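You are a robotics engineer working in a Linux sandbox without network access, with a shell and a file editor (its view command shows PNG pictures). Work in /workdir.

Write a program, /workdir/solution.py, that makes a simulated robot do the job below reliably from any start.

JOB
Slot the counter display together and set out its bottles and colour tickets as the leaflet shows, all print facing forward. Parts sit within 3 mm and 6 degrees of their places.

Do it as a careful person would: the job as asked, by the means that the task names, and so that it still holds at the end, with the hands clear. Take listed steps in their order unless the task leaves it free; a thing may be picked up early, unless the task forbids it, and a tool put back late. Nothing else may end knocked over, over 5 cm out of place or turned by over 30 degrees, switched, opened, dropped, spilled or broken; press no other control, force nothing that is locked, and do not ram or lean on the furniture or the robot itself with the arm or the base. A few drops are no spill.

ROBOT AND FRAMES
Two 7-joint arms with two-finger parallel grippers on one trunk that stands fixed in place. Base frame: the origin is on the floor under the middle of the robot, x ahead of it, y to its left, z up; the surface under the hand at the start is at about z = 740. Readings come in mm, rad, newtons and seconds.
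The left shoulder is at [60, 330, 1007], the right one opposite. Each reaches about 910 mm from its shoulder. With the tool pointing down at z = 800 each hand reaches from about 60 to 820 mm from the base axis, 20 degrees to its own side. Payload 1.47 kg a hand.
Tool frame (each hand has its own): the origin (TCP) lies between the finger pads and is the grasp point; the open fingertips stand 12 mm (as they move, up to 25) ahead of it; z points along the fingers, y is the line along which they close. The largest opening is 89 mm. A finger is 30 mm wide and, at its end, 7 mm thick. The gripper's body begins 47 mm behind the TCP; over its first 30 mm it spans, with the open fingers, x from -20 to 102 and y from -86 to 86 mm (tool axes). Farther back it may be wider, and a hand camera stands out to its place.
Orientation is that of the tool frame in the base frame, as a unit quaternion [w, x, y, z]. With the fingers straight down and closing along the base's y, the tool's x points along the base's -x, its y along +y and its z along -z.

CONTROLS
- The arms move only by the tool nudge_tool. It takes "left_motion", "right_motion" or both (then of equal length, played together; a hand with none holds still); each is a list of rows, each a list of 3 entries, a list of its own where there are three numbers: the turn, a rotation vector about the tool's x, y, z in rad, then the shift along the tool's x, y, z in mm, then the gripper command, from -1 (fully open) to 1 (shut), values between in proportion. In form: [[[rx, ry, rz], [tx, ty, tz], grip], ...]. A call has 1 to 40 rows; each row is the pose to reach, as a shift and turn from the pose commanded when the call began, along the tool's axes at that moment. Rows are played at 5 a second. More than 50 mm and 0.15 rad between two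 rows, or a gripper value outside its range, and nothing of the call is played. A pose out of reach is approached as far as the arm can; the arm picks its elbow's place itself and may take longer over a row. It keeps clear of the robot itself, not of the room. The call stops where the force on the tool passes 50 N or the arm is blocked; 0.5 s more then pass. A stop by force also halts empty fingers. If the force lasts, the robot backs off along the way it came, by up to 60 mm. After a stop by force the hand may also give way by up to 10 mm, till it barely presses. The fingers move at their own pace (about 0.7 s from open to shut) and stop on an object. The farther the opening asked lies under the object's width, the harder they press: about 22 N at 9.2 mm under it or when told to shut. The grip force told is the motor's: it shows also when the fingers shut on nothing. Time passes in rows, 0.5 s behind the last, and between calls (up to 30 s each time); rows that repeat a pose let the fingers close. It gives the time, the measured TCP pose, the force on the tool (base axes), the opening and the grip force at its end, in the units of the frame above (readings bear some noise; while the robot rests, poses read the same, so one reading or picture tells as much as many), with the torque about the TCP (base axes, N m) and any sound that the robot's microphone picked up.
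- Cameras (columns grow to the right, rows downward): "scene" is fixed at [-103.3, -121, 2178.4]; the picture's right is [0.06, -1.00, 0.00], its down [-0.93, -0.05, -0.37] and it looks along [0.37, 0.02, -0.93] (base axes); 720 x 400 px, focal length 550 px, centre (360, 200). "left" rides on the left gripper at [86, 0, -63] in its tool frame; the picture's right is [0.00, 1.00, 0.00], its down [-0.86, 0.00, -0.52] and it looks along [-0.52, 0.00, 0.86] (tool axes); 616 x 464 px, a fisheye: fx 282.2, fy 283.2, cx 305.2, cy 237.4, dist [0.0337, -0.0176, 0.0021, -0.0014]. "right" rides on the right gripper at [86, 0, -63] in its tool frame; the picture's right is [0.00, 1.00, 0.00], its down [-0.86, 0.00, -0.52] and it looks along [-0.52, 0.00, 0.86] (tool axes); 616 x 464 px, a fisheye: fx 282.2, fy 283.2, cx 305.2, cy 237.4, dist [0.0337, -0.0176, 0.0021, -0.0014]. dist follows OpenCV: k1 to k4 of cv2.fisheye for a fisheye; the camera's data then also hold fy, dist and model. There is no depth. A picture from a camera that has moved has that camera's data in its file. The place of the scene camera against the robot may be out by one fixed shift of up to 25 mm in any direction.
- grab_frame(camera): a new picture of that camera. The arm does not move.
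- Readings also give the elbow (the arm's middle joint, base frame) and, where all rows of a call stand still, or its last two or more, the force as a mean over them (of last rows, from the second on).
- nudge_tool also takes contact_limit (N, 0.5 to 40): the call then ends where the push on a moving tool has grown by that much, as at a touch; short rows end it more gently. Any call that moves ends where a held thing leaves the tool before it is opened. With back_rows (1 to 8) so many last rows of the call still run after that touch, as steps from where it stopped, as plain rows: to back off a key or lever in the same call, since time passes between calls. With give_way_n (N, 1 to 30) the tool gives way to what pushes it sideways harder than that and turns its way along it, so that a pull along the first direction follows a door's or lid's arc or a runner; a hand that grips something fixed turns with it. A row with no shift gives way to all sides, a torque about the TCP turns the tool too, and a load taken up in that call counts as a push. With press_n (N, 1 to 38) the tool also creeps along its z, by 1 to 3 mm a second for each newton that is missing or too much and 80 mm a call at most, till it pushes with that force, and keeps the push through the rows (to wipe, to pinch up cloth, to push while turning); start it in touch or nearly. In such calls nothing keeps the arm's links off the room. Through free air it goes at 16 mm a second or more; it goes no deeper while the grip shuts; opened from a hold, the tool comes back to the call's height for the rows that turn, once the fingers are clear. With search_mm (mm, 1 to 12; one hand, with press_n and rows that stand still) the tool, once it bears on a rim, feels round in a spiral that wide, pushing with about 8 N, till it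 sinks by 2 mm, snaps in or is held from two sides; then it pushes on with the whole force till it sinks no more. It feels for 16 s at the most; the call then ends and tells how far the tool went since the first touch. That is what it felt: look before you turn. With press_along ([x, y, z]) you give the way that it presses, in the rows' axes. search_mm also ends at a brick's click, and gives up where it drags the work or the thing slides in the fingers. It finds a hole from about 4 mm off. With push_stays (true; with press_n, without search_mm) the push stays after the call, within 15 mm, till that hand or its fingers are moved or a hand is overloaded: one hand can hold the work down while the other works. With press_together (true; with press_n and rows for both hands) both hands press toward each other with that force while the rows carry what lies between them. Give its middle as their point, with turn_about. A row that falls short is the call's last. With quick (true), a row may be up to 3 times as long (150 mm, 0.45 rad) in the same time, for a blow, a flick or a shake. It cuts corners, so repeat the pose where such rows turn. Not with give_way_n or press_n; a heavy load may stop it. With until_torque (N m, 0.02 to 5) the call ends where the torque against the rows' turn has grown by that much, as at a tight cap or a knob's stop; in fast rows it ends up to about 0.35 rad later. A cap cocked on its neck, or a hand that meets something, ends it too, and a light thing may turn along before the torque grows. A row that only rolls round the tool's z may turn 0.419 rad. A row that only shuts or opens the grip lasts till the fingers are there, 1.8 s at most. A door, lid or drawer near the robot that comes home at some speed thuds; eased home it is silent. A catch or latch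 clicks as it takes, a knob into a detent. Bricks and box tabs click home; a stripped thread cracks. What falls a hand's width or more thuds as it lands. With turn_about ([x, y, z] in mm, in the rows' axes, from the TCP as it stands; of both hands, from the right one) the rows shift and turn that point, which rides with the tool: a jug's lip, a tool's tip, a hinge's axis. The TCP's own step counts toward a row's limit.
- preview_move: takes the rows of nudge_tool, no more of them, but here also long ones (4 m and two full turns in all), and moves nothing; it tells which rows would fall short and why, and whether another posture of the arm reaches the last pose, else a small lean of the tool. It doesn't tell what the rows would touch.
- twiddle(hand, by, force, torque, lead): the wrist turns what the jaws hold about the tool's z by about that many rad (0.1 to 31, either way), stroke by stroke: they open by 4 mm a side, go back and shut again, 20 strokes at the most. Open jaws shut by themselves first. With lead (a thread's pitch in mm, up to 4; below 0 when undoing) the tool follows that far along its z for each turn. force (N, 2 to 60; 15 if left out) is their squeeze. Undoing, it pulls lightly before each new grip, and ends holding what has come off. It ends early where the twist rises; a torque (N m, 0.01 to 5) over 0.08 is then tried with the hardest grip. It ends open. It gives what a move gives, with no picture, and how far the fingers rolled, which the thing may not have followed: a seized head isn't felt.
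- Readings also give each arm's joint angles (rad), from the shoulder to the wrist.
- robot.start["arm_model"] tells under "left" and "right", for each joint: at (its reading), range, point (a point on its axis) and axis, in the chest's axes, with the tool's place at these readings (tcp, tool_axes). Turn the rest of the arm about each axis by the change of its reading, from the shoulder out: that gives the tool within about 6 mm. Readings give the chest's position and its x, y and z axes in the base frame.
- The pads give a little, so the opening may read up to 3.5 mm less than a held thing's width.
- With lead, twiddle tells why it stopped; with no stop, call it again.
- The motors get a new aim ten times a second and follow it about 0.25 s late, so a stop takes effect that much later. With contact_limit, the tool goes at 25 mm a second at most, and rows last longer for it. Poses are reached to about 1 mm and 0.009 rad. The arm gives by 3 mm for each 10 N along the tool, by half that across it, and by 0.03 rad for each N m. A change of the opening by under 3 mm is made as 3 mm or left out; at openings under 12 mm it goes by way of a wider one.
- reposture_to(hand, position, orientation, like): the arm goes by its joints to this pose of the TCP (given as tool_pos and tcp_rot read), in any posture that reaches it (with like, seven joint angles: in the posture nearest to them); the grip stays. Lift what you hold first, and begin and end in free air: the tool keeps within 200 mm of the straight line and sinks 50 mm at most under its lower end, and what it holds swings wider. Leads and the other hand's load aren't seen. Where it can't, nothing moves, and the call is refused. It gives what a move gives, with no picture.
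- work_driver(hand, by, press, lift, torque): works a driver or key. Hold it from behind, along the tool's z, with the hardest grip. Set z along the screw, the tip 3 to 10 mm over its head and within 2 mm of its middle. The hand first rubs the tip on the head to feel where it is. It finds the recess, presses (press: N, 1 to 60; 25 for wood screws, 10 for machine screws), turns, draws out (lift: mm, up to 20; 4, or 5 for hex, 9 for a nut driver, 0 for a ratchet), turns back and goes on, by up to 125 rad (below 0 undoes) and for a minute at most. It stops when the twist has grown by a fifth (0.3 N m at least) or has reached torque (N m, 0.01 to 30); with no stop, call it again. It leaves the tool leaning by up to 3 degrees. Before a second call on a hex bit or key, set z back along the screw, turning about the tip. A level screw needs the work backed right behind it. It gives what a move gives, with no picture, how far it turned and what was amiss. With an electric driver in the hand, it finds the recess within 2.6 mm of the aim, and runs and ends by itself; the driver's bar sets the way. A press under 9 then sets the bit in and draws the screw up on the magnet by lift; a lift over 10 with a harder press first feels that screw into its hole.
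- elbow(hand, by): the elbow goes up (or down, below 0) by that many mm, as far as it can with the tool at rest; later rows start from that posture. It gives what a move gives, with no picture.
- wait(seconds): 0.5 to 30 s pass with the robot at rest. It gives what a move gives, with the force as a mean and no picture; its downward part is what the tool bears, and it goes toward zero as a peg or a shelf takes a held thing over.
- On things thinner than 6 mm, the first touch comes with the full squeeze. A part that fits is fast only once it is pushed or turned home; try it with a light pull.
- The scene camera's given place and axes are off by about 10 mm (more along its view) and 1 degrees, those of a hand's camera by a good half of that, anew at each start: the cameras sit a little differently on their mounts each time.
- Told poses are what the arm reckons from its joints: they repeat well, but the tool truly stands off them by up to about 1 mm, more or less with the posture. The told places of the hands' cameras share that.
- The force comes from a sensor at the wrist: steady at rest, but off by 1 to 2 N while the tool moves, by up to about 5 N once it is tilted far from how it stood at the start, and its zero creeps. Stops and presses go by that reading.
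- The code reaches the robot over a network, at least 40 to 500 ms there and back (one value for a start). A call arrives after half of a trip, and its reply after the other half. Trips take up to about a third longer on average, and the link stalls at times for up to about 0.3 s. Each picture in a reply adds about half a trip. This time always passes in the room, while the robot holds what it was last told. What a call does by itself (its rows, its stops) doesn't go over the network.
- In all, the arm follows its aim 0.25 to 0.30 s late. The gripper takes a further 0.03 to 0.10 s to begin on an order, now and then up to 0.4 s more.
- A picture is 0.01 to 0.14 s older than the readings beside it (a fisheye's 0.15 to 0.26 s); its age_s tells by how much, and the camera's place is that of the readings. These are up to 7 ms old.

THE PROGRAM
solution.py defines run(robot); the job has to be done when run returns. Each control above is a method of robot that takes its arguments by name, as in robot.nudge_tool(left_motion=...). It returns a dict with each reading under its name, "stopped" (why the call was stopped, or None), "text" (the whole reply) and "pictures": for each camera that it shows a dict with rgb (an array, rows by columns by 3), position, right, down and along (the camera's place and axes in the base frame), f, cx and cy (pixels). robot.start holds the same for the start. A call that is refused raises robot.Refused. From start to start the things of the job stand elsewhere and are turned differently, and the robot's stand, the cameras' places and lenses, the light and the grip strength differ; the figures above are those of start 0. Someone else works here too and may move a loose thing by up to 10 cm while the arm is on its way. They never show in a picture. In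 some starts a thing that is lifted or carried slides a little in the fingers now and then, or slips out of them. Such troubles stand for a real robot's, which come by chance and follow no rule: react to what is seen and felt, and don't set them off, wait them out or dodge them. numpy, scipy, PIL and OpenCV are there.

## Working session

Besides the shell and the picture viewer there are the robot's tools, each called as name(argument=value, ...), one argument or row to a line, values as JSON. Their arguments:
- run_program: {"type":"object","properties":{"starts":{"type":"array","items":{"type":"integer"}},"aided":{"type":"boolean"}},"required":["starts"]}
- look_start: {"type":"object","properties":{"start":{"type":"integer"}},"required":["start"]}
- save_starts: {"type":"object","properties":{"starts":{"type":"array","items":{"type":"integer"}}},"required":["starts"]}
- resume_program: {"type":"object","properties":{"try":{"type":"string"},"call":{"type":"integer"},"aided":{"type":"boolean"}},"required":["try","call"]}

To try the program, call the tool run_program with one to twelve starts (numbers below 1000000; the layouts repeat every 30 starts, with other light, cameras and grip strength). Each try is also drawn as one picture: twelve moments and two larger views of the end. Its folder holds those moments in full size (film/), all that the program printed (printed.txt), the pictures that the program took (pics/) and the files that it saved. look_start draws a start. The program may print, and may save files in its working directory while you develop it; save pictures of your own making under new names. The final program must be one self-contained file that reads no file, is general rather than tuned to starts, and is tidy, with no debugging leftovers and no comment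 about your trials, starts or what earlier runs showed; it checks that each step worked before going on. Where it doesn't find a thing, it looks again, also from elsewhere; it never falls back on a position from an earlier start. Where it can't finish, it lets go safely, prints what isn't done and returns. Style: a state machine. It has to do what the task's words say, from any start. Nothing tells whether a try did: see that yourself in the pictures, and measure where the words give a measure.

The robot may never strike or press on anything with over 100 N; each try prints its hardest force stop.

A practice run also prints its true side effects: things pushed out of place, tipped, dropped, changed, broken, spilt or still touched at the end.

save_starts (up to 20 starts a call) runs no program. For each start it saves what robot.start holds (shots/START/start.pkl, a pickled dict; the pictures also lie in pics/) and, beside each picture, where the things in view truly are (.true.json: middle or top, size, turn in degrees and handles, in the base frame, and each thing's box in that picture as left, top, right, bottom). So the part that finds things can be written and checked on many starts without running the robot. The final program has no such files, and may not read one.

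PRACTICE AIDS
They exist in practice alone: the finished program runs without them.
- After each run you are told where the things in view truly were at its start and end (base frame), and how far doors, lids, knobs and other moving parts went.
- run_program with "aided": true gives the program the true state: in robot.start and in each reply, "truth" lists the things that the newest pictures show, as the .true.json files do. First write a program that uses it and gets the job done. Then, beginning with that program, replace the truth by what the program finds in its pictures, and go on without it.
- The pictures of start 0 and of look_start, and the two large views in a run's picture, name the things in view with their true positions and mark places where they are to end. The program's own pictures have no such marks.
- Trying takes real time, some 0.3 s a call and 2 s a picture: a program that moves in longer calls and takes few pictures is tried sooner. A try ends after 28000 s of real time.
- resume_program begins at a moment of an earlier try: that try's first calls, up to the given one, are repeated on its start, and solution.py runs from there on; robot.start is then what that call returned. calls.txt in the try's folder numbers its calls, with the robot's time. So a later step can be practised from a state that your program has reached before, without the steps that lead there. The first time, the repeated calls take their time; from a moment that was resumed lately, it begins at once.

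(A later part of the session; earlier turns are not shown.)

```bash
cd /workdir; cat src/c_arm.py; cat src/d_plan.py
```

```text
# ---------------------------------------------------------------- the arms

class Trouble(Exception):
    """A step did not work as planned."""


DOWN = frame(axes=np.diag([-1., 1, -1]))
CAMERA_PLACE = np.array([86., 0, -63])
UPPER_ARM, FOREARM, STRETCH_LIMIT, ELBOW_PLAY = 297.7, 351.2, 645., 55.
TRAVEL_GAP, TRAVEL_STEP, SAG = 12., 32., 24.
PALM = blocks((-22, 35, -54, 54, -80, -46), (-37, 37, -50, 50, -150, -80), (-58, -33, -25, 25, -118, -80),
              (73, 112, -14, 14, -97, -62), (35, 112, -12, 12, -160, -90), (-46, 46, -56, 46, -305, -150))


def attitude(yaw, lean=0.):
    """The tool pointing down, leaning about its closing axis (above 0 lifts the camera) and turned."""
    return turn('z', yaw) @ turn('y', lean) @ DOWN


def tip_length(opening):
    return np.sqrt(55 ** 2 - (opening / 2 - 9) ** 2) - 29.9


def hand_boxes(opening):
    """The hand in the tool's frame; the first four boxes are the fingers' ends."""
    half, tip = opening / 2, tip_length(opening)
    swing = np.arcsin((half - 9) / 55) + np.radians(28)
    wide, high = 36.5 + 51 * np.sin(swing), 51 * np.cos(swing) - 91
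    parts = [(15, half, half + 7, tip - 12, tip), (16, half, half + 12.5, tip - 38, tip - 12),
             (10, half + 2, half + 22, tip - 52, tip - 38), (16, half + 4, half + 33, -76, tip - 52),
             (8, 20, (half + 33 + wide) / 2, -80, (tip - 54 + high + 9) / 2), (8, 20, wide, -95, high + 8)]
    return joined(blocks(*[(-x, x, s * a, s * b, c, d) for x, a, b, c, d in parts for s in (-1, 1)]), PALM)


def line(start, end, step, spin=None):
    """Evenly spaced poses after start up to end; spin is the turn about the vertical on the way."""
    spin = wrapped(heading(end) - heading(start)) if spin is None else spin
    first, last = ((turn('z', -heading(pose)) @ pose)[:3, :3] for pose in (start, end))
    tilt, way = Rotation.from_matrix(first.T @ last).as_rotvec(), end[:3, 3] - start[:3, 3]
    count = int(max(np.linalg.norm(way) / step, (abs(np.radians(spin)) + np.linalg.norm(tilt)) / .11)) + 1
    return [frame(start[:3, 3] + way * s) @ turn('z', heading(start) + spin * s) @ frame(axes=first) @ screw(np.r_[0, 0, 0, tilt * s])
            for s in np.arange(1, count + 1) / count]


class Link:
    """The robot's controls, with the newest readings kept."""

    def __init__(self, robot):
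        self.robot, self.reading = robot, robot.start

    def call(self, control, **arguments):
        try:
            reply = getattr(self.robot, control)(**arguments)
        except self.robot.Refused as refusal:
            raise Trouble(f'{control} was refused: {refusal}')
        if 'left_tool_pos' in reply:
            self.reading = reply
        DEV.call(control, arguments, reply)  #DEV
        return reply


class Arm:
    """One arm: its readings, what it can reach, the room it takes up, and its moves."""

    def __init__(self, link, name):
        self.link, self.name, self.side = link, name, 1 if name == 'left' else -1
        self.model = {key: np.array(value) for key, value in link.robot.start['arm_model'][name].items()}
        self.chest = frame(link.reading['chest position'])
        self.shoulder = carried(self.chest, self.model['point'][0])
        self.camera = Camera(link.robot.start['pictures'][name])
        self.rest = frame(self.shoulder + [265, 0, 110]) @ attitude(180)
        self.asked_opening, self.asked_axes = 89., self.pose[:3, :3]
        self.load, self.grip, self.width, self.sag, self.snags = None, None, 0., 0., []

    def read(self, key):
        return self.link.reading[f'{self.name}_{key}']

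    @property
    def pose(self):
        w, x, y, z = self.read('tcp_rot')
        return frame(self.read('tool_pos'), Rotation.from_quat([x, y, z, w]).as_matrix())

    @property
    def aim(self):
        """Where the tool is, turned as it was last asked to be."""
        return frame(self.read('tool_pos'), self.asked_axes)

    @property
    def angles(self):
        return np.array(self.read('joint angles'))

    def joints(self, pose):
        """The arm with its elbow on top: the tool's root, the wrist, the elbow, and the forearm's two axes."""
        tool = pose[..., :3, 2]
        cuff = pose[..., :3, 3] - 247 * tool
        forearm = unit(cuff - self.shoulder) + [0, 0, .3]
        for _ in range(5):
            wrist = cuff - 76 * square_to(tool, forearm)
            along = unit(wrist - self.shoulder)
            span, up = dot(wrist - self.shoulder, along), square_to(along, np.array([0, 0, 1]))
            ahead = (span ** 2 + UPPER_ARM ** 2 - FOREARM ** 2) / (2 * span)
            height = np.sqrt(np.maximum(UPPER_ARM ** 2 - ahead ** 2, 0))
            slope = np.arctan2(height, span - ahead) + .2225
            forearm = along * np.cos(slope) - up * np.sin(slope)
        return cuff, wrist, self.shoulder + along * ahead + up * height, forearm, -along * np.sin(slope) - up * np.cos(slope)

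    def posture(self, pose):
        """The arm's stretch, and the wrist's twist, bend and roll; the roll cannot pass 0 or 360 degrees."""
        cuff, wrist, _, forearm, under = self.joints(pose)
        x, y, z = (pose[..., :3, k] for k in range(3))
        twist, bend = (np.arccos(np.clip(cosine, -1, 1)) for cosine in (dot(square_to(forearm, z), under), dot(forearm, z)))
        roll = np.arctan2(dot(wrist - cuff, y), dot(wrist - cuff, x)) % (2 * np.pi)
        return np.linalg.norm(wrist - self.shoulder, axis=-1), *(np.degrees(angle[..., 0]) for angle in (twist, bend, roll))

    def off_limits(self, pose):
        """Whether the hand would be too near the trunk, or where it has lately been stopped."""
        place = pose[..., :3, 3]
        near = np.minimum(place[..., 0] - 200, place[..., 0] - 247 * pose[..., 0, 2] - 130) < 0
        return near | (np.linalg.norm(place[..., None, :] - np.reshape(self.snags, (-1, 3)), axis=-1) < 20).any(-1)

    def strain(self, pose):
        """How awkward a pose is; infinite where the arm cannot take it."""
        stretch, twist, bend, roll = self.posture(pose)
        slack = 180 - abs(roll - 180)
        possible = (stretch > 160) & (stretch < STRETCH_LIMIT) & (twist < 85) & (bend > 10) & (slack > 14) & ~self.off_limits(pose)
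        excesses = (stretch - 612) / 16, (260 - stretch) / 40, (twist - 45) / 20, (30 - bend) / 10, (40 - slack) / 14
        return np.where(possible, (np.maximum(excesses, 0) ** 2).sum(0), np.inf)[()]

    def bearing(self, point):
        return np.degrees(np.arctan2(point[1] - self.shoulder[1], point[0] - self.shoulder[0]))

    def eased(self, pose):
        """The pose, tilted toward the shoulder if that brings it into reach."""
        toward = self.bearing(pose[:3, 3])
        for degrees in (0, 2, 4, 7, 10, 14, 18):
            tilted = frame(pose[:3, 3]) @ turn('z', toward) @ turn('y', -degrees) @ turn('z', -toward) @ frame(axes=pose[:3, :3])
            if self.posture(tilted)[0] < STRETCH_LIMIT - 3:
                return tilted
        return pose

    def links(self, tool, wrist, elbow, play=0.):
        """Boxes round the wrist, the forearm, the upper arm, and the elbow's housing, which stands out to the side."""
        cuff, out = tool[:3, 3] - 247 * tool[:3, 2], self.side * unit(np.cross(elbow - self.shoulder, wrist - self.shoulder))
        hinge, housing = self.side * unit(np.cross(tool[:3, 2], cuff - wrist)), elbow + out * (68 + play / 2)
        return joined(bar(cuff, wrist, hinge, 140, 92), bar(wrist + 24 * hinge, elbow + 24 * hinge, hinge, 156, 95),
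                      bar(elbow, self.shoulder, out, 130 + 2 * play, 110), bar(housing, housing + .2 * (wrist - elbow), out, 136 + play, 96))

    def links_at(self, angles):
        tool, points, _ = self.chain(angles)
        return self.links(tool, points[4], points[3])

    def boxes(self, pose=None, opening=None):
        """The hand and arm as they stand, or as they would stand at a pose."""
        links = self.links_at(self.angles) if pose is None else self.links(pose, *self.joints(pose)[1:3], ELBOW_PLAY / 2)
        return joined(placed(self.pose if pose is None else pose, hand_boxes(self.read('opening') if opening is None else opening)), links)

    def gap(self, pose, obstacles, opening=None, some=slice(None)):
        """The room that the arm, or some of its boxes, would have at a pose; a load may hang lower by its sag."""
        load = [placed(raised(pose, -sag) @ inverse(self.grip), self.load.shape.boxes) for sag in (0, self.sag)] if self.load else []
        return clearance(joined(self.boxes(pose, opening)[some], *load), obstacles)

    def go(self, goal, obstacles, opening=None):
        """Goes to the goal if there is a clear way, and tells whether there was."""
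        legs = self.route(goal, obstacles, max(self.read('opening'), opening or 0))
        if legs:
            self.asked_opening = opening or self.asked_opening
            self.follow(legs, obstacles)
        return bool(legs)

    def route(self, goal, obstacles, opening):
        """Legs of poses that lead to the goal clear of the obstacles, or None."""
        start = self.pose
        _, twist, bend, roll = self.posture(start)
        most_twist, least_bend, least_slack = max(92, twist + 3), min(8, bend - 2), min(12, 178 - abs(roll - 180))

        def gap(pose):
            return self.gap(pose, obstacles, opening)

        def leg(first, last, step=TRAVEL_STEP):
            """The straight way between two poses; it may be as tight as they are only near them."""
            spin = wrapped(heading(last) - heading(first))
            spin += 360 * round((self.posture(last)[3] - self.posture(first)[3] - spin) / 360)
            poses = line(first, last, step, spin)
            stretch, twist, bend, roll = self.posture(np.array(poses))
            possible = (stretch > 155) & (stretch < STRETCH_LIMIT + 3) & (twist < most_twist) & (bend > least_bend)
            possible[1:] &= ~self.off_limits(np.array(poses))[1:]
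            if not possible.all() or abs(roll - 180).max() > 180 - least_slack or abs(np.diff(roll)).max(initial=0) > 30:
                return None
            before, after = gap(first) - 2, gap(last) - 2
            clear = all(gap(pose) >= min(TRAVEL_GAP, before + k, after + len(poses) - k) for k, pose in enumerate(poses[:-1]))
            return poses if clear else None

        def exits(pose):
            """Chains of ever higher poses that lead away from a pose."""
            chains = [[pose]]
            for height in (30, 35, 40, 45, 50, 60):
                last = chains[-1][-1]
                higher = max((self.eased(shift(-back, 0, height) @ last) for back in (0, 12)), key=lambda pose: min(gap(pose), 16))
                if gap(higher) < min(TRAVEL_GAP, gap(last) - 1) or not leg(last, higher):
                    break
                chains.append(chains[-1] + [higher])
            return chains

        def stitched(up, vias, down):
            stops = [up[-1], *vias, down[-1]]
            rise, fall = ([pose for a, b in zip(chain, chain[1:]) for pose in line(a, b, 20)] for chain in (up, down[::-1]))
            return [poses for poses in (rise, *map(leg, stops, stops[1:]), fall) if poses]

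        ups, downs = ([chain for chain in chains if gap(chain[-1]) >= TRAVEL_GAP] or chains[-1:] for chains in map(exits, (start, goal)))
        pairs = sorted(itertools.product(ups, downs), key=lambda pair: len(pair[0] + pair[1]) + abs(pair[0][-1][2, 3] - pair[1][-1][2, 3]) / 60)
        for up, down in pairs[:16] + pairs[16:][-1:]:
            if leg(up[-1], down[-1]):
                return stitched(up, [], down)
        chance, outward, inward = np.random.default_rng(0), *([(chain, []) for chain in chains[::-2]] for chains in (ups, downs))
        for count in range(120):
            place = chance.dirichlet((1, 1, 1)) @ np.array([start, goal, self.rest])[:, :3, 3] + chance.normal(0, 30 + count, 3)
            via = frame((*place[:2], chance.uniform(930, 1200))) @ attitude(self.bearing(place) + chance.uniform(40, 320))
            if self.strain(via) < 3 and gap(via) >= TRAVEL_GAP:
                out = next(((up, vias + [via]) for up, vias in outward[:7] if leg((up + vias)[-1], via)), None)
                back = next(((down, [via] + vias) for down, vias in inward[:7] if leg(via, (vias + down[-1:])[0])), None)
                if out and back:
                    return stitched(out[0], out[1] + back[1][1:], back[0])
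                outward, inward = outward + [out] * bool(out), inward + [back] * bool(back)
        return None

    def play(self, poses, **options):
        """Sends poses as rows. Returns why the arm stopped early, or None."""
        while poses:
            origin = self.pose
            if apart(origin, frame(axes=self.asked_axes))[1] < .7:
                origin[:3, :3] = self.asked_axes
            rows = [unscrew(inverse(origin) @ pose) for pose in poses[:40]]
            rows = list(itertools.takewhile(lambda row: np.linalg.norm(row[3:]) < 1.9, rows))
            command = float(np.clip(1 - 2 * self.asked_opening / 89, -1, 1))
            motion = [[row[3:].tolist(), row[:3].tolist(), command] for row in rows]
            stopped = self.link.call('nudge_tool', **{f'{self.name}_motion': motion}, **options)['stopped']
            self.asked_axes = (self.pose if stopped else poses[len(rows) - 1])[:3, :3]
            if self.load:
                self.load.pose = self.pose @ inverse(self.grip)
                if not self.holds():
                    raise Trouble(f'the {self.load.name} left the fingers')
            if stopped:
                return stopped
            distance, angle = apart(self.pose, poses[len(rows) - 1])
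            if distance > 10 or angle > 2.5:
                return 'it fell short'
            poses = poses[len(rows):]
        return None

    def holds(self):
        return self.read('opening') > max(1.5, self.width - 6)

    def chain(self, angles):
        """The tool's pose, and a point and the axis of each joint, at some joint angles."""
        pose, points, axes = self.chest, [], []
        for point, axis, angle in zip(self.model['point'], self.model['axis'], angles - self.model['at']):
            points.append(carried(pose, point))
            axes.append(pose[:3, :3] @ axis)
            pose = pose @ frame(point) @ screw(np.r_[0, 0, 0, axis * angle]) @ frame(-point)
        return pose @ frame(self.model['tcp'], self.model['tool_axes'].T), np.array(points), np.array(axes)

    def nearer(self, angles, goal, free=np.ones(7)):
        """The least change of the free joints that brings the tool to the goal, to first order."""
        pose, points, axes = self.chain(angles)
        miss = np.r_[(goal - pose)[:3, 3] / 300, unscrew(goal @ inverse(pose))[3:]]
        change = np.linalg.pinv(np.hstack([np.cross(axes, pose[:3, 3] - points) / 300, axes]) * free[:, None], .003).T @ miss
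        return angles + change / max(1, abs(change).max() / .4)

    def swing(self, angles):
        """How far the elbow has left its place on top; at 1 it has used up its play."""
        pose, points, _ = self.chain(angles)
        return max(np.linalg.norm(self.joints(pose)[2] - points[3]) / ELBOW_PLAY, abs(angles[2]))

    def playable(self, poses, obstacles):
        """How many of the poses the arm can pass before its elbow swings out too far, or toward an obstacle."""
        angles = self.angles
        most, least = max(.85, self.swing(angles) + .2), min(15, clearance(self.links_at(angles)[1:], obstacles) - 1)
        for count, pose in enumerate(poses):
            angles = self.nearer(self.nearer(angles, pose), pose)
            if self.swing(angles) > most or clearance(self.links_at(angles)[1:], obstacles) < least:
                return count
        return len(poses)

    def raise_elbow(self, obstacles):
        """Brings the elbow back on top, with the tool kept still if it has little room."""
        if self.gap(self.pose, obstacles, some=slice(-3)) > 25:
            self.straighten(self.aim)
        else:
            self.link.call('elbow', hand=self.name, by=300)

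    def follow(self, legs, obstacles):
        """Plays legs through free air, stopping to raise the elbow where it would swing out."""
        for poses in legs:
            while poses:
                count = self.playable(poses, obstacles)
                if count < len(poses) and self.swing(self.angles) > (.5 if count else .2):
                    self.raise_elbow(obstacles)
                    count = self.playable(poses, obstacles)
                stopped = self.play(poses[:max(count, 1)])
                if stopped:
                    reached = np.argmin([apart(pose, self.pose)[0] for pose in poses])
                    self.snags.append(poses[min(reached + 1, len(poses) - 1)][:3, 3])
                    raise Trouble(f'the {self.name} arm did not get through: {stopped}')
                poses = poses[max(count, 1):]
        if self.swing(self.angles) > .3 and abs(self.angles[6]) > 2.6:
            self.raise_elbow(obstacles)

    def feel(self, goal, force, step=2.):
        """Moves gently toward the goal. Returns whether something was met."""
        return self.play(line(self.pose, goal, step), contact_limit=force) is not None

    def settle(self, goal):
        """Goes to the goal with a fading wobble, which keeps the wrist's joints from sticking short of it."""
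        wobble = [goal @ screw(np.r_[0, 0, 0, .6 * size, .6 * size, size]) for size in (.024, -.018, .013, -.009, .006, -.003, 0)]
        if self.play(line(self.pose, goal, 10) + wobble):
            raise Trouble(f'the {self.name} hand met something')

    def set_fingers(self, opening, pose=None):
        self.asked_opening = opening
        self.play([self.aim if pose is None else pose] * 4)

    def straighten(self, pose):
        """Goes to a pose in free air by the joints, so that the elbow ends up on top."""
        _, _, bend, roll = self.posture(pose)
        like = np.radians([-self.side * self.bearing(self.joints(pose)[1]), -15, 0, 115, 0, bend, self.side * (roll - 180)])
        for _ in range(14):
            like = self.nearer(like, pose, np.arange(7) != 2)
        x, y, z, w = Rotation.from_matrix(pose[:3, :3]).as_quat().tolist()
        try:
            self.link.call('reposture_to', hand=self.name, position=pose[:3, 3].tolist(), orientation=[w, x, y, z], like=like.tolist())
        except Trouble:
            self.link.call('elbow', hand=self.name, by=300)
        self.asked_axes = self.pose[:3, :3]


# ---------------------------------------------------------------- places and grasps

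class Place:
    """Where a thing goes: its seat in the base's frame, and the things that take it there.

    stages are the heights over the seat at which it has to find its way into something, each with
    the direction in which it can miss: 'x', 'y' or 'xy'. entries are the points of the two side
    panels that it meets first.
    """

    def __init__(self, thing, seat, stages, takers=(), entry=None, final=True):
        self.thing, self.seat, self.stages, self.takers, self.entry, self.final = thing, seat, stages, takers, entry, final
        self.depth, self.tries = stages[0][0] if stages else 0, 0 if final else 1

    def goal(self, base):
        """The seat as the takers stand now."""
        nominal = base.pose @ self.seat
        if self.entry:
            left, right = (carried(inverse(nominal) @ panel.pose, self.entry) for panel in self.takers)
            middle = (left + right) / 2
            yaw = np.degrees(np.arctan2(right[0] - left[0], left[1] - right[1]))
            return nominal @ shift(middle[0], middle[1], middle[2] - self.depth) @ turn('z', yaw)
        if self.takers and self.takers[0].kind == 'tier':
            pockets = carried(self.takers[0].pose, [(0, y, 12 - POCKET_DEPTH) for y in COLUMNS])
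            nominal[:3, 3] = pockets[np.linalg.norm(pockets - nominal[:3, 3], axis=1).argmin()]
        return nominal

    def misfit(self, base):
        """How far the thing is from its seat, in mm and in degrees."""
        off = inverse(base.pose @ self.seat) @ self.thing.pose
        period = 360 / len(spins(self.thing))
        twist = abs((heading(off) + period / 2) % period - period / 2) if period > 90 else 0
        axis = np.array([(0, 0, 0), (0, 0, self.thing.shape.height / 2)])
        return np.linalg.norm(carried(off, axis) - axis, axis=1).min(), max(twist, np.degrees(np.arccos(min(1, off[2, 2]))))

    def is_filled(self, base):
        distance, angle = self.misfit(base)
        return distance < 2.8 and angle < 5.5


class Grasp:
    """A way to move a thing: the arm, the tool's pose on the thing, and the poses at both ends."""

    def __init__(self, arm, grip, width, opening, tilt, spin):
        self.arm, self.grip, self.width, self.opening, self.tilt, self.spin = arm, grip, width, opening, tilt, spin
        self.cost = np.inf

    def taking(self, thing):
        return thing.pose @ self.grip @ turn('x', self.tilt)

    def giving(self, goal):
        return goal @ turn('z', self.spin) @ self.grip


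def pinch(point, yaw, lean, width):
    """The tool's pose with the pads on the vertical through point, their lowest corner level with it."""
    pose = attitude(yaw, lean)
    along = -np.clip(lean, -45, 45) / 5
    corner = min((pose[:3, :3] @ [x - along, 0, 0])[2] for x in (-15, 15))
    return frame(np.array(point, float) - [0, 0, corner]) @ pose @ shift(-along, 0, -tip_length(width))


def hold_cost(thing, grip, width):
    """How badly the pads hold a plate: little of it between them, or its weight far to one side."""
    pads = np.array([(x, 0, tip_length(width) - z) for x in around(12, 6) for z in np.arange(3, 38, 6)])
    touching = carried(grip, pads)
    touching = touching[inside(touching, thing.shape.boxes)]
    if len(touching) < 9 or clearance(placed(grip, hand_boxes(width)[8:]), thing.shape.boxes) < 4:
        return np.inf
    lever = np.linalg.norm((touching.mean(0) - thing.shape.middle)[:2])
    return (len(pads) / len(touching) - 1) + (lever / 40) ** 2


def grips(thing):
    """Yields (cost, tool's pose on the thing, width there, opening to come and go with)."""
    height, leans = thing.shape.height, (0, 10, -10, 20, -20, 30, -30, 40, 50, 60, 72, 85)
    if thing.kind in ('panel', 'strip'):
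        if thing.kind == 'panel':
            width, yaws, points = 6, (0, 180), [(x, 0, z) for x in (-2, 10, 22) for z in (46, 58)]
        else:
            bites = {32: (26, 22), 44: (32, 25), 160: (40, 55, 28)}[round(height)]
            width, yaws, points = 4, (90, 270), [(0, y, height - bite) for y in around(75, 15) for bite in bites]
        for point, yaw, lean in itertools.product(points, yaws, leans):
            grip = pinch(point, yaw, lean, width)
            yield hold_cost(thing, grip, width) + (lean / 30) ** 2, grip, width, width + (22 if height > 150 else 14)
    elif thing.kind == 'tier':
        inner = np.sqrt(POCKET_RADIUS[thing.colour] ** 2 - 15 ** 2)
        for side, y, yaw in itertools.product((-1, 1), COLUMNS, (90, 270)):
            yield (y / 50) ** 2, pinch((side * (25 + inner) / 2, y, 12.8 - POCKET_DEPTH), yaw, 0, 25 - inner), 25 - inner, 33 - inner
    elif thing.kind == 'ticket':
        for x, (yaw, lean) in itertools.product((-3, -8), ((0, -8), (0, -14), (0, -22), (180, 30), (180, 40))):
            yield (lean / 25) ** 2 + (x / 8) ** 2, pinch((x, 0, TICKET_DEPTH + 3), yaw, lean, 34), 34, 42
    elif not thing.lies():
        for yaw, lean in itertools.product(range(0, 360, 15), (0, 12, -12, 22, -22, 32, 42, 52)):
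            grip = pinch((0, 0, height - CAP_HEIGHT), yaw, lean, 2 * CAP_RADIUS)
            yield ((lean - 12) / 30) ** 2, grip, 2 * CAP_RADIUS, 2 * CAP_RADIUS + 16
    else:
        up = np.degrees(np.arctan2(thing.pose[2, 1], thing.pose[2, 0]))
        for share, (yaw, sign), lean in itertools.product((.55, .65), ((0, 1), (180, -1)), (45, 55, 65, 73, 80, 88)):
            past = (11 - 15 * np.cos(np.radians(lean))) / np.sin(np.radians(lean))
            grip = shift(0, 0, share * height) @ attitude(up + yaw, sign * lean) @ shift(0, 0, past - tip_length(thing.diameter))
            yield (lean / 60) ** 2 + 1 - share, grip, thing.diameter, thing.diameter + 18


def spins(thing):
    """Turns about its own upright that leave a thing looking the same."""
    return {'bottle': range(0, 360, 15), 'tier': (0, 180)}.get(thing.kind, (0,))


def perch(arm, pose, height, obstacles, opening, gap):
    """A pose about height over another, a little to the front if need be, with room all round; or None."""
    for back, more in ((0, 0), (18, 0), (0, 25), (18, 25), (0, 60), (0, 110)):
        there = arm.eased(shift(-back, 0, height + more) @ pose)
        if arm.strain(there) < np.inf and arm.gap(there, obstacles, opening) >= gap:
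            return there
    return None


def plan_grasps(arms, thing, goal, depth, obstacles, count):
    """The least awkward grasps that are in reach and have room, both at the thing and at its goal."""
    known = {}

    def remembered(function, arm, pose, *more):
        key = function, arm, pose.round(1).tobytes(), more
        if key not in known:
            known[key] = function(arm, pose, *more)
        return known[key]

    def reach(arm, pose, lift):
        return max(arm.strain(pose), arm.strain(raised(pose, lift))) + (max(0, -arm.side * pose[1, 3]) / 130) ** 2

    def tightness(arm, pose, opening):
        around_it = joined(obstacles, *[grown(other.boxes(other.rest), 30) for other in arms if other is not arm])
        gap = min(clearance(arm.boxes(raised(pose, height), opening), around_it) for height in (0, 16, 34))
        return np.inf if gap < -2.5 or not arm.strain(arm.eased(raised(pose, 50))) < np.inf else (max(0, 7 - gap) / 2) ** 2

    options, tilts = [], {'strip': (0, 2, -2, 4, -4), 'tier': (0, 3, -3, 6, -6, 10, -10)}.get(thing.kind, (0,))
    for (cost, grip, width, opening), arm in itertools.product([g for g in grips(thing) if g[0] < np.inf], arms):
        take, tilt = min((reach(arm, Grasp(arm, grip, width, opening, tilt, 0).taking(thing), 14) / 2 + abs(tilt) / 2, tilt) for tilt in tilts)
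        for spin in spins(thing) if take < np.inf else ():
            grasp = Grasp(arm, grip, width, opening, tilt, spin)
            swing = abs(wrapped(heading(grasp.giving(goal)) - heading(grasp.taking(thing))))
            options.append((cost + take + remembered(reach, arm, grasp.giving(goal), depth + 18) + swing / 150, grasp))
    best = []
    for cost, grasp in sorted(options, key=lambda option: option[0]):
        if cost == np.inf or len(best) >= count and cost >= best[count - 1].cost:
            break
        cost += remembered(tightness, grasp.arm, grasp.giving(goal), grasp.width + 5)
        cost += remembered(tightness, grasp.arm, grasp.taking(thing), grasp.opening) if cost < np.inf else 0
        if cost < np.inf:
            grasp.cost = cost
            best = sorted(best + [grasp], key=lambda grasp: grasp.cost)
    return best[:count]


def viewpoints(arm, focus, azimuth, slope, distance, roll=None):
    """Tool poses whose camera sees the focus, best first: looking along azimuth, slope degrees down."""
    wish = carried(turn('z', azimuth) @ turn('y', slope), (1, 0, 0))
    roll, leeway, options = (arm.posture(arm.pose)[3], 150, []) if roll is None else (roll, 12, [])
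    for yaw, lean in itertools.product(range(0, 360, 15), (-48, -36, -24, -12, 0, 15, 30, 45, 60)):
        pose = attitude(yaw, lean)
        for aside, dip in itertools.product((0, -22, 22), (-15, 3)):
            ray = carried(pose @ turn('y', dip) @ turn('x', aside), (0, 0, 1))
            off = np.degrees(np.arccos(min(1, ray @ wish)))
            for scale in (1, 1.25, 1.55, 1.95) if off < 42 else ():
                there = frame(focus - ray * distance * scale - pose[:3, :3] @ CAMERA_PLACE) @ pose
                options.append(((off / 14) ** 2 + (aside / 30) ** 2 + .4 * (dip > 0) + 4 * (scale - 1), there))
    costs, poses = map(np.array, zip(*options))
    costs += 2.5 * arm.strain(poses) + abs(arm.posture(poses)[3] - roll) / leeway
    return poses[costs.argsort()[:np.isfinite(costs).sum()]]
```

```bash
cd /workdir; sed -n 1,340p src/e_job.py
```

```text
# ---------------------------------------------------------------- the job

# How far off a thing may be before it is fitted: shifts and turns in its own frame.
FIXED = np.array([.01, .01, .01, 1e-5, 1e-5, 1e-5])
FIRM = np.array([.8, .8, .8, .01, .01, .01])
LOOSE = np.array([4, 4, 4, .04, .04, .04])
RESTING = {'panel': (4, 1.5, .7, .04, .004, .01), 'strip': (1, 4, .7, .003, .04, .006),
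           'tier': (5, 5, 1, .01, .005, .04), 'bottle': (5, 5, 1, .006, .006, .001),
           'ticket': (.6, 4, .6, .01, .06, .03), 'lying': (1, 5, 5, .1, .02, .001)}
SEATED = {'panel': (.5, .4, .4, .025, .002, .005), 'tier': (.6, 1.5, .6, .003, .01, .004)}
SLIDING = np.array([3, .5, 4, .006, .05, .005])
MOST_TRIES, MOST_TROUBLES, SEAT_PLAY, PLAIN = 9, 60, 1.7, .68


def probes(ways):
    """Offsets (x, y) to try when a thing does not go in."""
    steps = [(0, 0)]
    for size in (1, 2, 3.2) if ways == 'x' else (.7, 1.4, 2.1):
        steps += [(s * size, 0) for s in (1, -1) if 'x' in ways] + [(0, s * size) for s in (1, -1) if 'y' in ways]
        steps += [(s * size * .8, t * size * .8) for s in (1, -1) for t in (1, -1) if ways == 'xy' and size < 1]
    return np.array(steps)


class Job:
    """The state machine: each state is a method that returns the next state."""

    def __init__(self, robot):
        self.link = Link(robot)
        self.left, self.right = self.arms = Arm(self.link, 'left'), Arm(self.link, 'right')
        self.base, self.room = Thing('base', 'base', base_shape(), 'white'), None
        self.things, self.places = [], []
        self.place, self.grasp, self.origin, self.target = None, None, None, None
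        self.troubles, self.reviews, self.variant = 0, 0, 0
        panels = [self.add(Thing(f'{name} side panel', 'panel', panel_shape(), 'teal'), (PANEL_X, y, -12), [(12, 'xy')])
                  for name, y in (('left', SIDE), ('right', -SIDE))]
        for name, height, colour, x, top, notch in (
                ('middle rail', 32, 'green', -20.5, 46, 30), ('rear rail', 32, 'green', 39.5, 82, 66),
                ('front sign', 44, 'pink', -70, 46, 30), ('header sign', 160, 'pink', 66.5, 142, 111.8)):
            self.add(Thing(name, 'strip', strip_shape(height, colour), colour), (PANEL_X + x, 0, notch - 28),
                     [(top - notch + 16, 'y'), (top - notch, 'x')], panels, (x, 0, top))
        self.sign, self.header = self.things[-2:]
        tiers = {colour: self.add(Thing(f'{colour} tier', 'tier', tier_shape(colour), colour), (PANEL_X + x, 0, step - 12),
                                  [(18, 'xy')], panels, (x, 0, step + 18))
                 for colour, x, step in (('cream', -37.5, 46), ('gold', 22.5, 82))}
        for size, radius, height, tier, x, z in (('tall', 18.5, 127, 'gold', 22.5, 82), ('small', 16, 104, 'cream', -37.5, 46)):
            for colour, y in zip(ORDER, COLUMNS):
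                self.add(Thing(f'{size} {colour} bottle', 'bottle', bottle_shape(radius, height, colour), colour, 2 * radius),
                         (PANEL_X + x, y, z - POCKET_DEPTH), [(POCKET_DEPTH, 'xy')], [tiers[tier]])
        for colour, y in zip(ORDER, COLUMNS):
            self.add(Thing(f'{colour} ticket', 'ticket', ticket_shape(colour), colour), (TICKET_X, y, -TICKET_DEPTH),
                     [(TICKET_DEPTH, 'x')])

    def add(self, thing, seat, *more):
        self.things.append(thing)
        self.places.append(Place(thing, shift(*seat), *more))
        return thing

    def run(self, state):
        while state:
            DEV.state(self, state)  #DEV
            try:
                state = state()
            except Trouble as trouble:
                DEV.note('TROUBLE', trouble)  #DEV
                self.troubles += 1
                state = self.recover if self.troubles < MOST_TROUBLES else self.stop

    # ---- the room

    def other(self, arm):
        return self.right if arm is self.left else self.left

    def place_of(self, thing):
        return self.places[self.things.index(thing)]

    def missing(self):
        """What has to be looked for; pale things come last, since glare makes others look like them."""
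        things = [thing for thing in self.things if thing.pose is None and not thing.given_up]
        return sorted(things, key=lambda thing: thing.colour in ('white', 'cream'))

    def solids(self, *but):
        """The things of the kit that are known, and their holders."""
        things = [thing.boxes() for thing in [self.base, *self.things] if thing.pose is not None and thing not in but]
        return joined(*things, placed(self.room, HOLDERS))

    def obstacles(self, *but):
        """What a hand must keep clear of; where a missing thing may be counts as filled."""
        if self.room is None:
            return blocks((150, 1200, -900, 900, 700, 1010), (-900, 1200, -900, -520, 0, 1600))
        room, missing = [MAT, TABLE, WALL, LEAFLET, CLOTH], self.missing()
        if any(thing.kind in ('bottle', 'panel') for thing in missing):
            room.append(blocks((-247, 450, -678, 680, TABLE_Z, 125)))
        if self.header in missing:
            room.append(blocks((-40, 130, 140, 440, TABLE_Z, 145)))
        return joined(self.solids(*but, *[arm.load for arm in self.arms]), placed(self.room, joined(*room)))

    def body(self, arm):
        return joined(arm.boxes(), *([arm.load.boxes()] if arm.load else []))

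    def surroundings(self, arm, margin=20):
        return joined(self.obstacles(), grown(self.body(self.other(arm)), margin))

    def make_room(self, arm, poses):
        """Sends the other hand home if it is near one of the poses. Returns whether it is out of their way."""
        def gap():
            return min(clearance(arm.boxes(pose), self.other(arm).boxes(), 70) for pose in poses)

        if gap() < 70:
            self.go_home(self.other(arm))
        return gap() > 15

    def travel(self, arm, goal, opening=None):
        """Takes a hand to a pose, sending the other one home if it is in the way. Returns whether there was a way."""
        if arm.gap(goal, self.other(arm).boxes(), opening) > 20 and arm.go(goal, self.surroundings(arm), opening):
            return True
        self.go_home(self.other(arm))
        return arm.gap(goal, self.other(arm).boxes(), opening) > 12 and arm.go(goal, self.surroundings(arm, 10), opening)

    def go_home(self, arm):
        """Takes an empty hand to its rest if there is a way, if need be after the other hand."""
        def went(arm):
            return not arm.load and (apart(arm.pose, arm.rest)[0] < 10 or arm.go(arm.rest, self.surroundings(arm, 5)))

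        return went(arm) or not arm.load and went(self.other(arm)) and went(arm)

    # ---- looking

    def snap(self, *arms):
        self.link.call('wait', seconds=.5)
        robot = joined(*[arm.boxes() for arm in self.arms])
        views = [View(self.link.call('grab_frame', camera=arm.name)['pictures'][arm.name], arm.camera, robot) for arm in arms]
        DEV.views(views)  #DEV
        return views

    def look(self, arm, focus, azimuth, slope, distance, roll=None, screens=joined()):
        """A picture of the focus from about the wished direction, in a list that is empty if there is no way there."""
        obstacles, screens, tried = self.surroundings(arm), joined(screens, self.other(arm).boxes()[12:]), 0
        for pose in viewpoints(arm, focus, azimuth, slope, distance, roll)[:600]:
            if not hidden(carried(pose, CAMERA_PLACE), np.array([focus]), screens)[0] and arm.gap(pose, obstacles) >= 22:
                if arm.go(pose, obstacles):
                    return self.snap(arm)
                tried += 1
                if tried > 5:
                    break
        return []

    def tour(self, arm, sights):
        """Pictures of points of the work place, each given with its direction and distance."""
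        self.go_home(self.other(arm))
        return [view for point, *how in sights for view in self.look(arm, carried(self.room, point), *how)]

    def floored(self, points):
        """Points of the work place, each put on whatever is there to lie on."""
        points = points * [1, 1, 0] + [0, 0, TABLE_Z]
        for boxes, height in ((MAT, MAT_Z), (self.base.shape.boxes, 0)):
            points[inside(points * [1, 1, 0] + boxes[0, 0] * [0, 0, 1], grown(boxes, 12)), 2] = height
        return points

    def ground(self, xs, ys):
        """Points of a grid over the work place, but not behind the leaflet."""
        points = self.floored(lattice(np.eye(4), xs, ys)[:, :3, 3])
        return points[(points[:, 0] < 200) | (points[:, 1] > -140)]

    def grounded(self, thing):
        """The thing's pose, set on the ground if it is nearly there."""
        middle = carried(inverse(self.room), thing.middle())
        above = middle[2] - self.floored(middle[None])[0, 2] - (thing.diameter / 2 if thing.lies() else thing.shape.middle[2])
        return raised(thing.pose, -above * (abs(above) < 10))

    def scattered(self, thing, views, step, attitudes):
        """Poses all over the table in which the thing would show its colour."""
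        points = self.ground(np.arange(-245, 300, step), np.arange(-670, 560, step))
        middle = carried(attitudes[0], thing.shape.middle)
        points = points[tinted(views, thing.colour, carried(self.room, points + [0, 0, middle[2]]))]
        poses = np.tile(np.array(attitudes)[:, None], (1, len(points), 1, 1))
        poses[..., :3, 3] += points
        return self.room @ poses.reshape(-1, 4, 4)

    def guesses(self, thing, views, fallen):
        """Yields sets of poses that the thing may have, with their coarseness; fallen adds the lying ones."""
        if thing.kind == 'bottle':
            yield self.scattered(thing, views, 4, [np.eye(4)]), 3.5
            if fallen:
                lying = shift(0, 0, thing.diameter / 2) @ turn('y', 90) @ shift(0, 0, -thing.shape.height / 2)
                yield self.scattered(thing, views, 6, [turn('z', yaw) @ lying for yaw in range(0, 180, 12)]), 5
        elif thing.kind == 'tier':
            yield self.scattered(thing, views, 7, [turn('z', yaw) for yaw in range(-90, 90, 4)]), 6
        else:
            holders, xs, ys, attitudes = {
                'panel': (PANEL_HOLDERS, around(30, 3), [0], [turn('x', lean) for lean in (-4, -2, 0, 2, 4)]),
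                'strip': (STRIP_HOLDERS, [0], around(36, 3), [turn('y', lean) for lean in (-5, -3, -1.5, 0, 1.5, 3, 5)]),
                'ticket': (TICKET_HOLDERS, [0], around(8, 2), [turn('y', lean) for lean in (-6, 0, 6)])}[thing.kind]
            taken = [other.pose[:3, 3] for other in self.things if other.pose is not None and other.kind == thing.kind]
            for holder in (self.room @ holder for holder in holders):
                if not any((abs(carried(inverse(holder), foot)) < (max(xs) + 8, max(ys) + 8, 8)).all() for foot in taken):
                    yield lattice(holder, xs, ys, attitudes), 2
        place = self.place_of(thing)
        if place.tries and all(taker.done for taker in place.takers):
            yield np.array([raised(place.goal(self.base), height) for height in range(0, round(place.depth) + 4, 2)]), 2

    def best_fit(self, thing, views, options, anchors=None):
        """Fits the thing from each option (seed, doubt, pivot), and leaves it at the best.

        The first option is favoured, and so is its attitude. Returns the share of the outline that was found.
        """
        results, start = [], {other: other.pose for other in anchors or {}}
        for seed, doubt, pivot in options:
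            for other, pose in {**start, thing: seed}.items():
                other.pose = pose
            doubts = {**(anchors or {}), thing: np.array(doubt)}
            hits, count = fit(views, doubts, self.solids, pivots={thing: pivot})[thing]
            twist = 90 - abs(90 - apart(thing.pose, options[0][0])[1])
            score = hits - .4 * count - (5 + .03 * count) * bool(results) - (twist / 3) ** 2
            if not results or share_of(hits, count) > results[0][1] + .04:
                results.append((score, share_of(hits, count), {other: other.pose for other in doubts}))
        _, share, poses = max(results, key=lambda result: result[0])
        for other, pose in poses.items():
            other.pose = pose
        return share

    def confirm(self, thing, views):
        """Measures again a thing that should be about where it was. Returns the share of its outline found."""
        doubt = np.array(RESTING['lying' if thing.lies() else thing.kind], float)
        if abs(carried(inverse(self.room), thing.pose[:3, 3])[2] - MAT_Z) > 10 and thing.kind != 'bottle':
            doubt = np.maximum(doubt, FIRM)
        share = self.best_fit(thing, views, [(thing.pose, doubt, thing.pose)])
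        if thing.kind in ('tier', 'bottle'):
            seeds = [self.grounded(thing)]
            if thing.kind == 'tier' or thing.lies():
                length, middle = np.eye(3)[2 if thing.lies() else 1], frame(thing.middle())
                for spin in (0, 180) if thing.lies() else (0,):
                    slides = [middle @ turn('z', spin) @ inverse(middle) @ seeds[0] @ frame(length * step) for step in around(36, 2)]
                    seeds += likeliest(views, thing, np.array(slides), 2, self.solids(thing), 2)
            share = self.best_fit(thing, views, [(seed, doubt, seed) for seed in seeds])
        return share

    def locate(self, thing, views, enough, fallen):
        """Searches the views for a thing whose place is not known; enough is the share of outline needed."""
        found, others = [(0, None)], self.solids(thing)
        for poses, depth in self.guesses(thing, views, fallen):
            seeds = likeliest(views, thing, poses, depth, others, 20 if depth > 2 else 1)
            for seed in [seed for seed in seeds if clearance(placed(seed, thing.shape.core), others) > -5][:4]:
                if max(share for share, _ in found) < .78:
                    thing.pose = seed
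                    found.append((self.confirm(thing, views), thing.pose))
                    thing.pose = None
            if max(share for share, _ in found) > PLAIN:
                break
        share, pose = max(found, key=lambda result: result[0])
        if share > enough:
            thing.pose = pose
            thing.vouched = thing.last_place is not None and np.linalg.norm(thing.middle() - thing.last_place) < 4
        DEV.found(self, thing, [round(f[0], 2) for f in found[1:]]) if fallen or share > enough else 0  #DEV

    def locate_missing(self, views, enough):
        """Takes first what is plainly there, so that it cannot be mistaken for the rest."""
        for thing in self.missing():
            self.locate(thing, views, PLAIN, False)
        for thing in self.missing():
            self.locate(thing, views, enough, True)

    def recheck(self, things, views):
        """Marks as missing the things that the views should show where they were last seen, and do not."""
        for thing in things:
            if thing.pose is not None and not thing.vouched:
                pose = thing.pose
                hits, count = fit(views, {thing: LOOSE / 2}, self.solids, (4, 2.5, 2))[thing]
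                thing.pose = pose
                if count > 30 and hits < .25 * count:
                    DEV.note('NOTE gone', thing.name, round(hits), count)  #DEV
                    thing.lose()

    def anchors(self):
        """The base and the things that take the present one, set back into their seats: they tie the views to the display."""
        for taker in self.place.takers:
            seat = self.place_of(taker).goal(self.base)
            off = inverse(seat) @ taker.pose
            taker.pose = seat @ (turn('x', np.degrees(off[2, 1])) if taker.kind == 'panel' else shift(0, off[1, 3], 0))
        return {self.base: FIXED, **{taker: np.array(SEATED[taker.kind]) for taker in self.place.takers}}

    def read_marks(self, views):
        """Gives each colour the column that the base marks with it."""
        marks = carried(self.base.pose, [[(MARK_X, y + along, 0) for along in around(12, 4)] for y in COLUMNS])
        seen = {colour: np.zeros(len(COLUMNS)) for colour in ORDER}
        for view, colour in itertools.product(views, ORDER):
            match = view.match(colour) * (view.rgb.mean(2) if colour == 'white' else 1)
            seen[colour] += (sample(match, view.project(marks)) * view.shows(view.project(marks))).mean(1)
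        order = max(itertools.permutations(ORDER), key=lambda order: sum(seen[colour][k] for k, colour in enumerate(order)) + (order == ORDER))
        DEV.note('marks' if order == ORDER else 'NOTE marks', order, {colour: seen[colour].round(1) for colour in ORDER})  #DEV
        for place in self.places:
            if place.thing.kind in ('bottle', 'ticket'):
                place.seat[1, 3] = COLUMNS[order.index(place.thing.colour)]

    # ---- states: getting ready

    def raise_arms(self):
        for arm in self.arms:
            arm.asked_opening = 30
            self.link.call('elbow', hand=arm.name, by=300)
            arm.play(line(arm.pose, raised(arm.pose, max(0, arm.rest[2, 3] - arm.pose[2, 3])), 20))
        for arm in self.arms:
            arm.straighten(arm.rest)
        return self.find_base

    def find_base(self):
        self.room = None
        for arm, x, y in ((self.left, 580, 50), (self.right, 580, 50), (self.left, 480, 150), (self.right, 680, -100)):
            focus = np.array([x, y, 766.])
            views = self.look(arm, focus, arm.bearing(focus), 62, 420)
            poses = lattice(frame(focus), around(220, 10), around(260, 10), [turn('z', yaw) for yaw in around(18, 6)])
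            found = [(0, None)]
            for seed in likeliest(views, self.base, poses, 9, joined(), 3) if views else ():
                self.base.pose = seed
                doubts = {self.base: np.array([15, 15, 6, .004, .004, .08])}
                found.append((share_of(*fit(views, doubts, lambda thing: joined(), (12, 8, 5, 3, 2))[self.base]), self.base.pose))
            share, self.base.pose = max(found, key=lambda result: result[0])
            DEV.note('base', [round(r[0], 2) for r in found[1:]])  #DEV
            if share > .55:
                self.room = self.base.pose
                return self.survey
            self.go_home(arm)
        print('the base was not found')
        return self.stop

    def survey(self):
        """Calibrates both cameras on the base, and finds every part."""
        close, wide = [], []
        for arm, sights in ((self.left, [((-160, 0, 0), -20, 52, 260), ((-60, 290, 0), 0, 52, 320), ((0, 290, 0), -30, 78, 340)]),
                            (self.right, [((-140, -60, 0), 30, 55, 280), ((20, -200, 50), 50, 45, 300),
                                          ((-90, -280, 20), 10, 80, 340), ((-40, -460, 0), -10, 68, 340)])):
            bearing = arm.bearing(self.base.pose[:3, 3])
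            close += self.tour(arm, [((0, 0, 0), bearing, slope, distance, 180 - arm.side * roll) for slope, distance, roll in
                                     ((72, 270, -90), (55, 260, -10), (80, 300, 70), (55, 250, 130))])
            wide += self.tour(arm, sights)
        doubts = {self.base: np.array([8, 8, 5, .002, .002, .02])}
        fit(close + wide, doubts, lambda thing: joined(), (14, 9, 6, 4), mounts=True)
        fit(close + wide, doubts, lambda thing: joined(), (3, 2), mounts=True)
        self.room = self.base.pose
```

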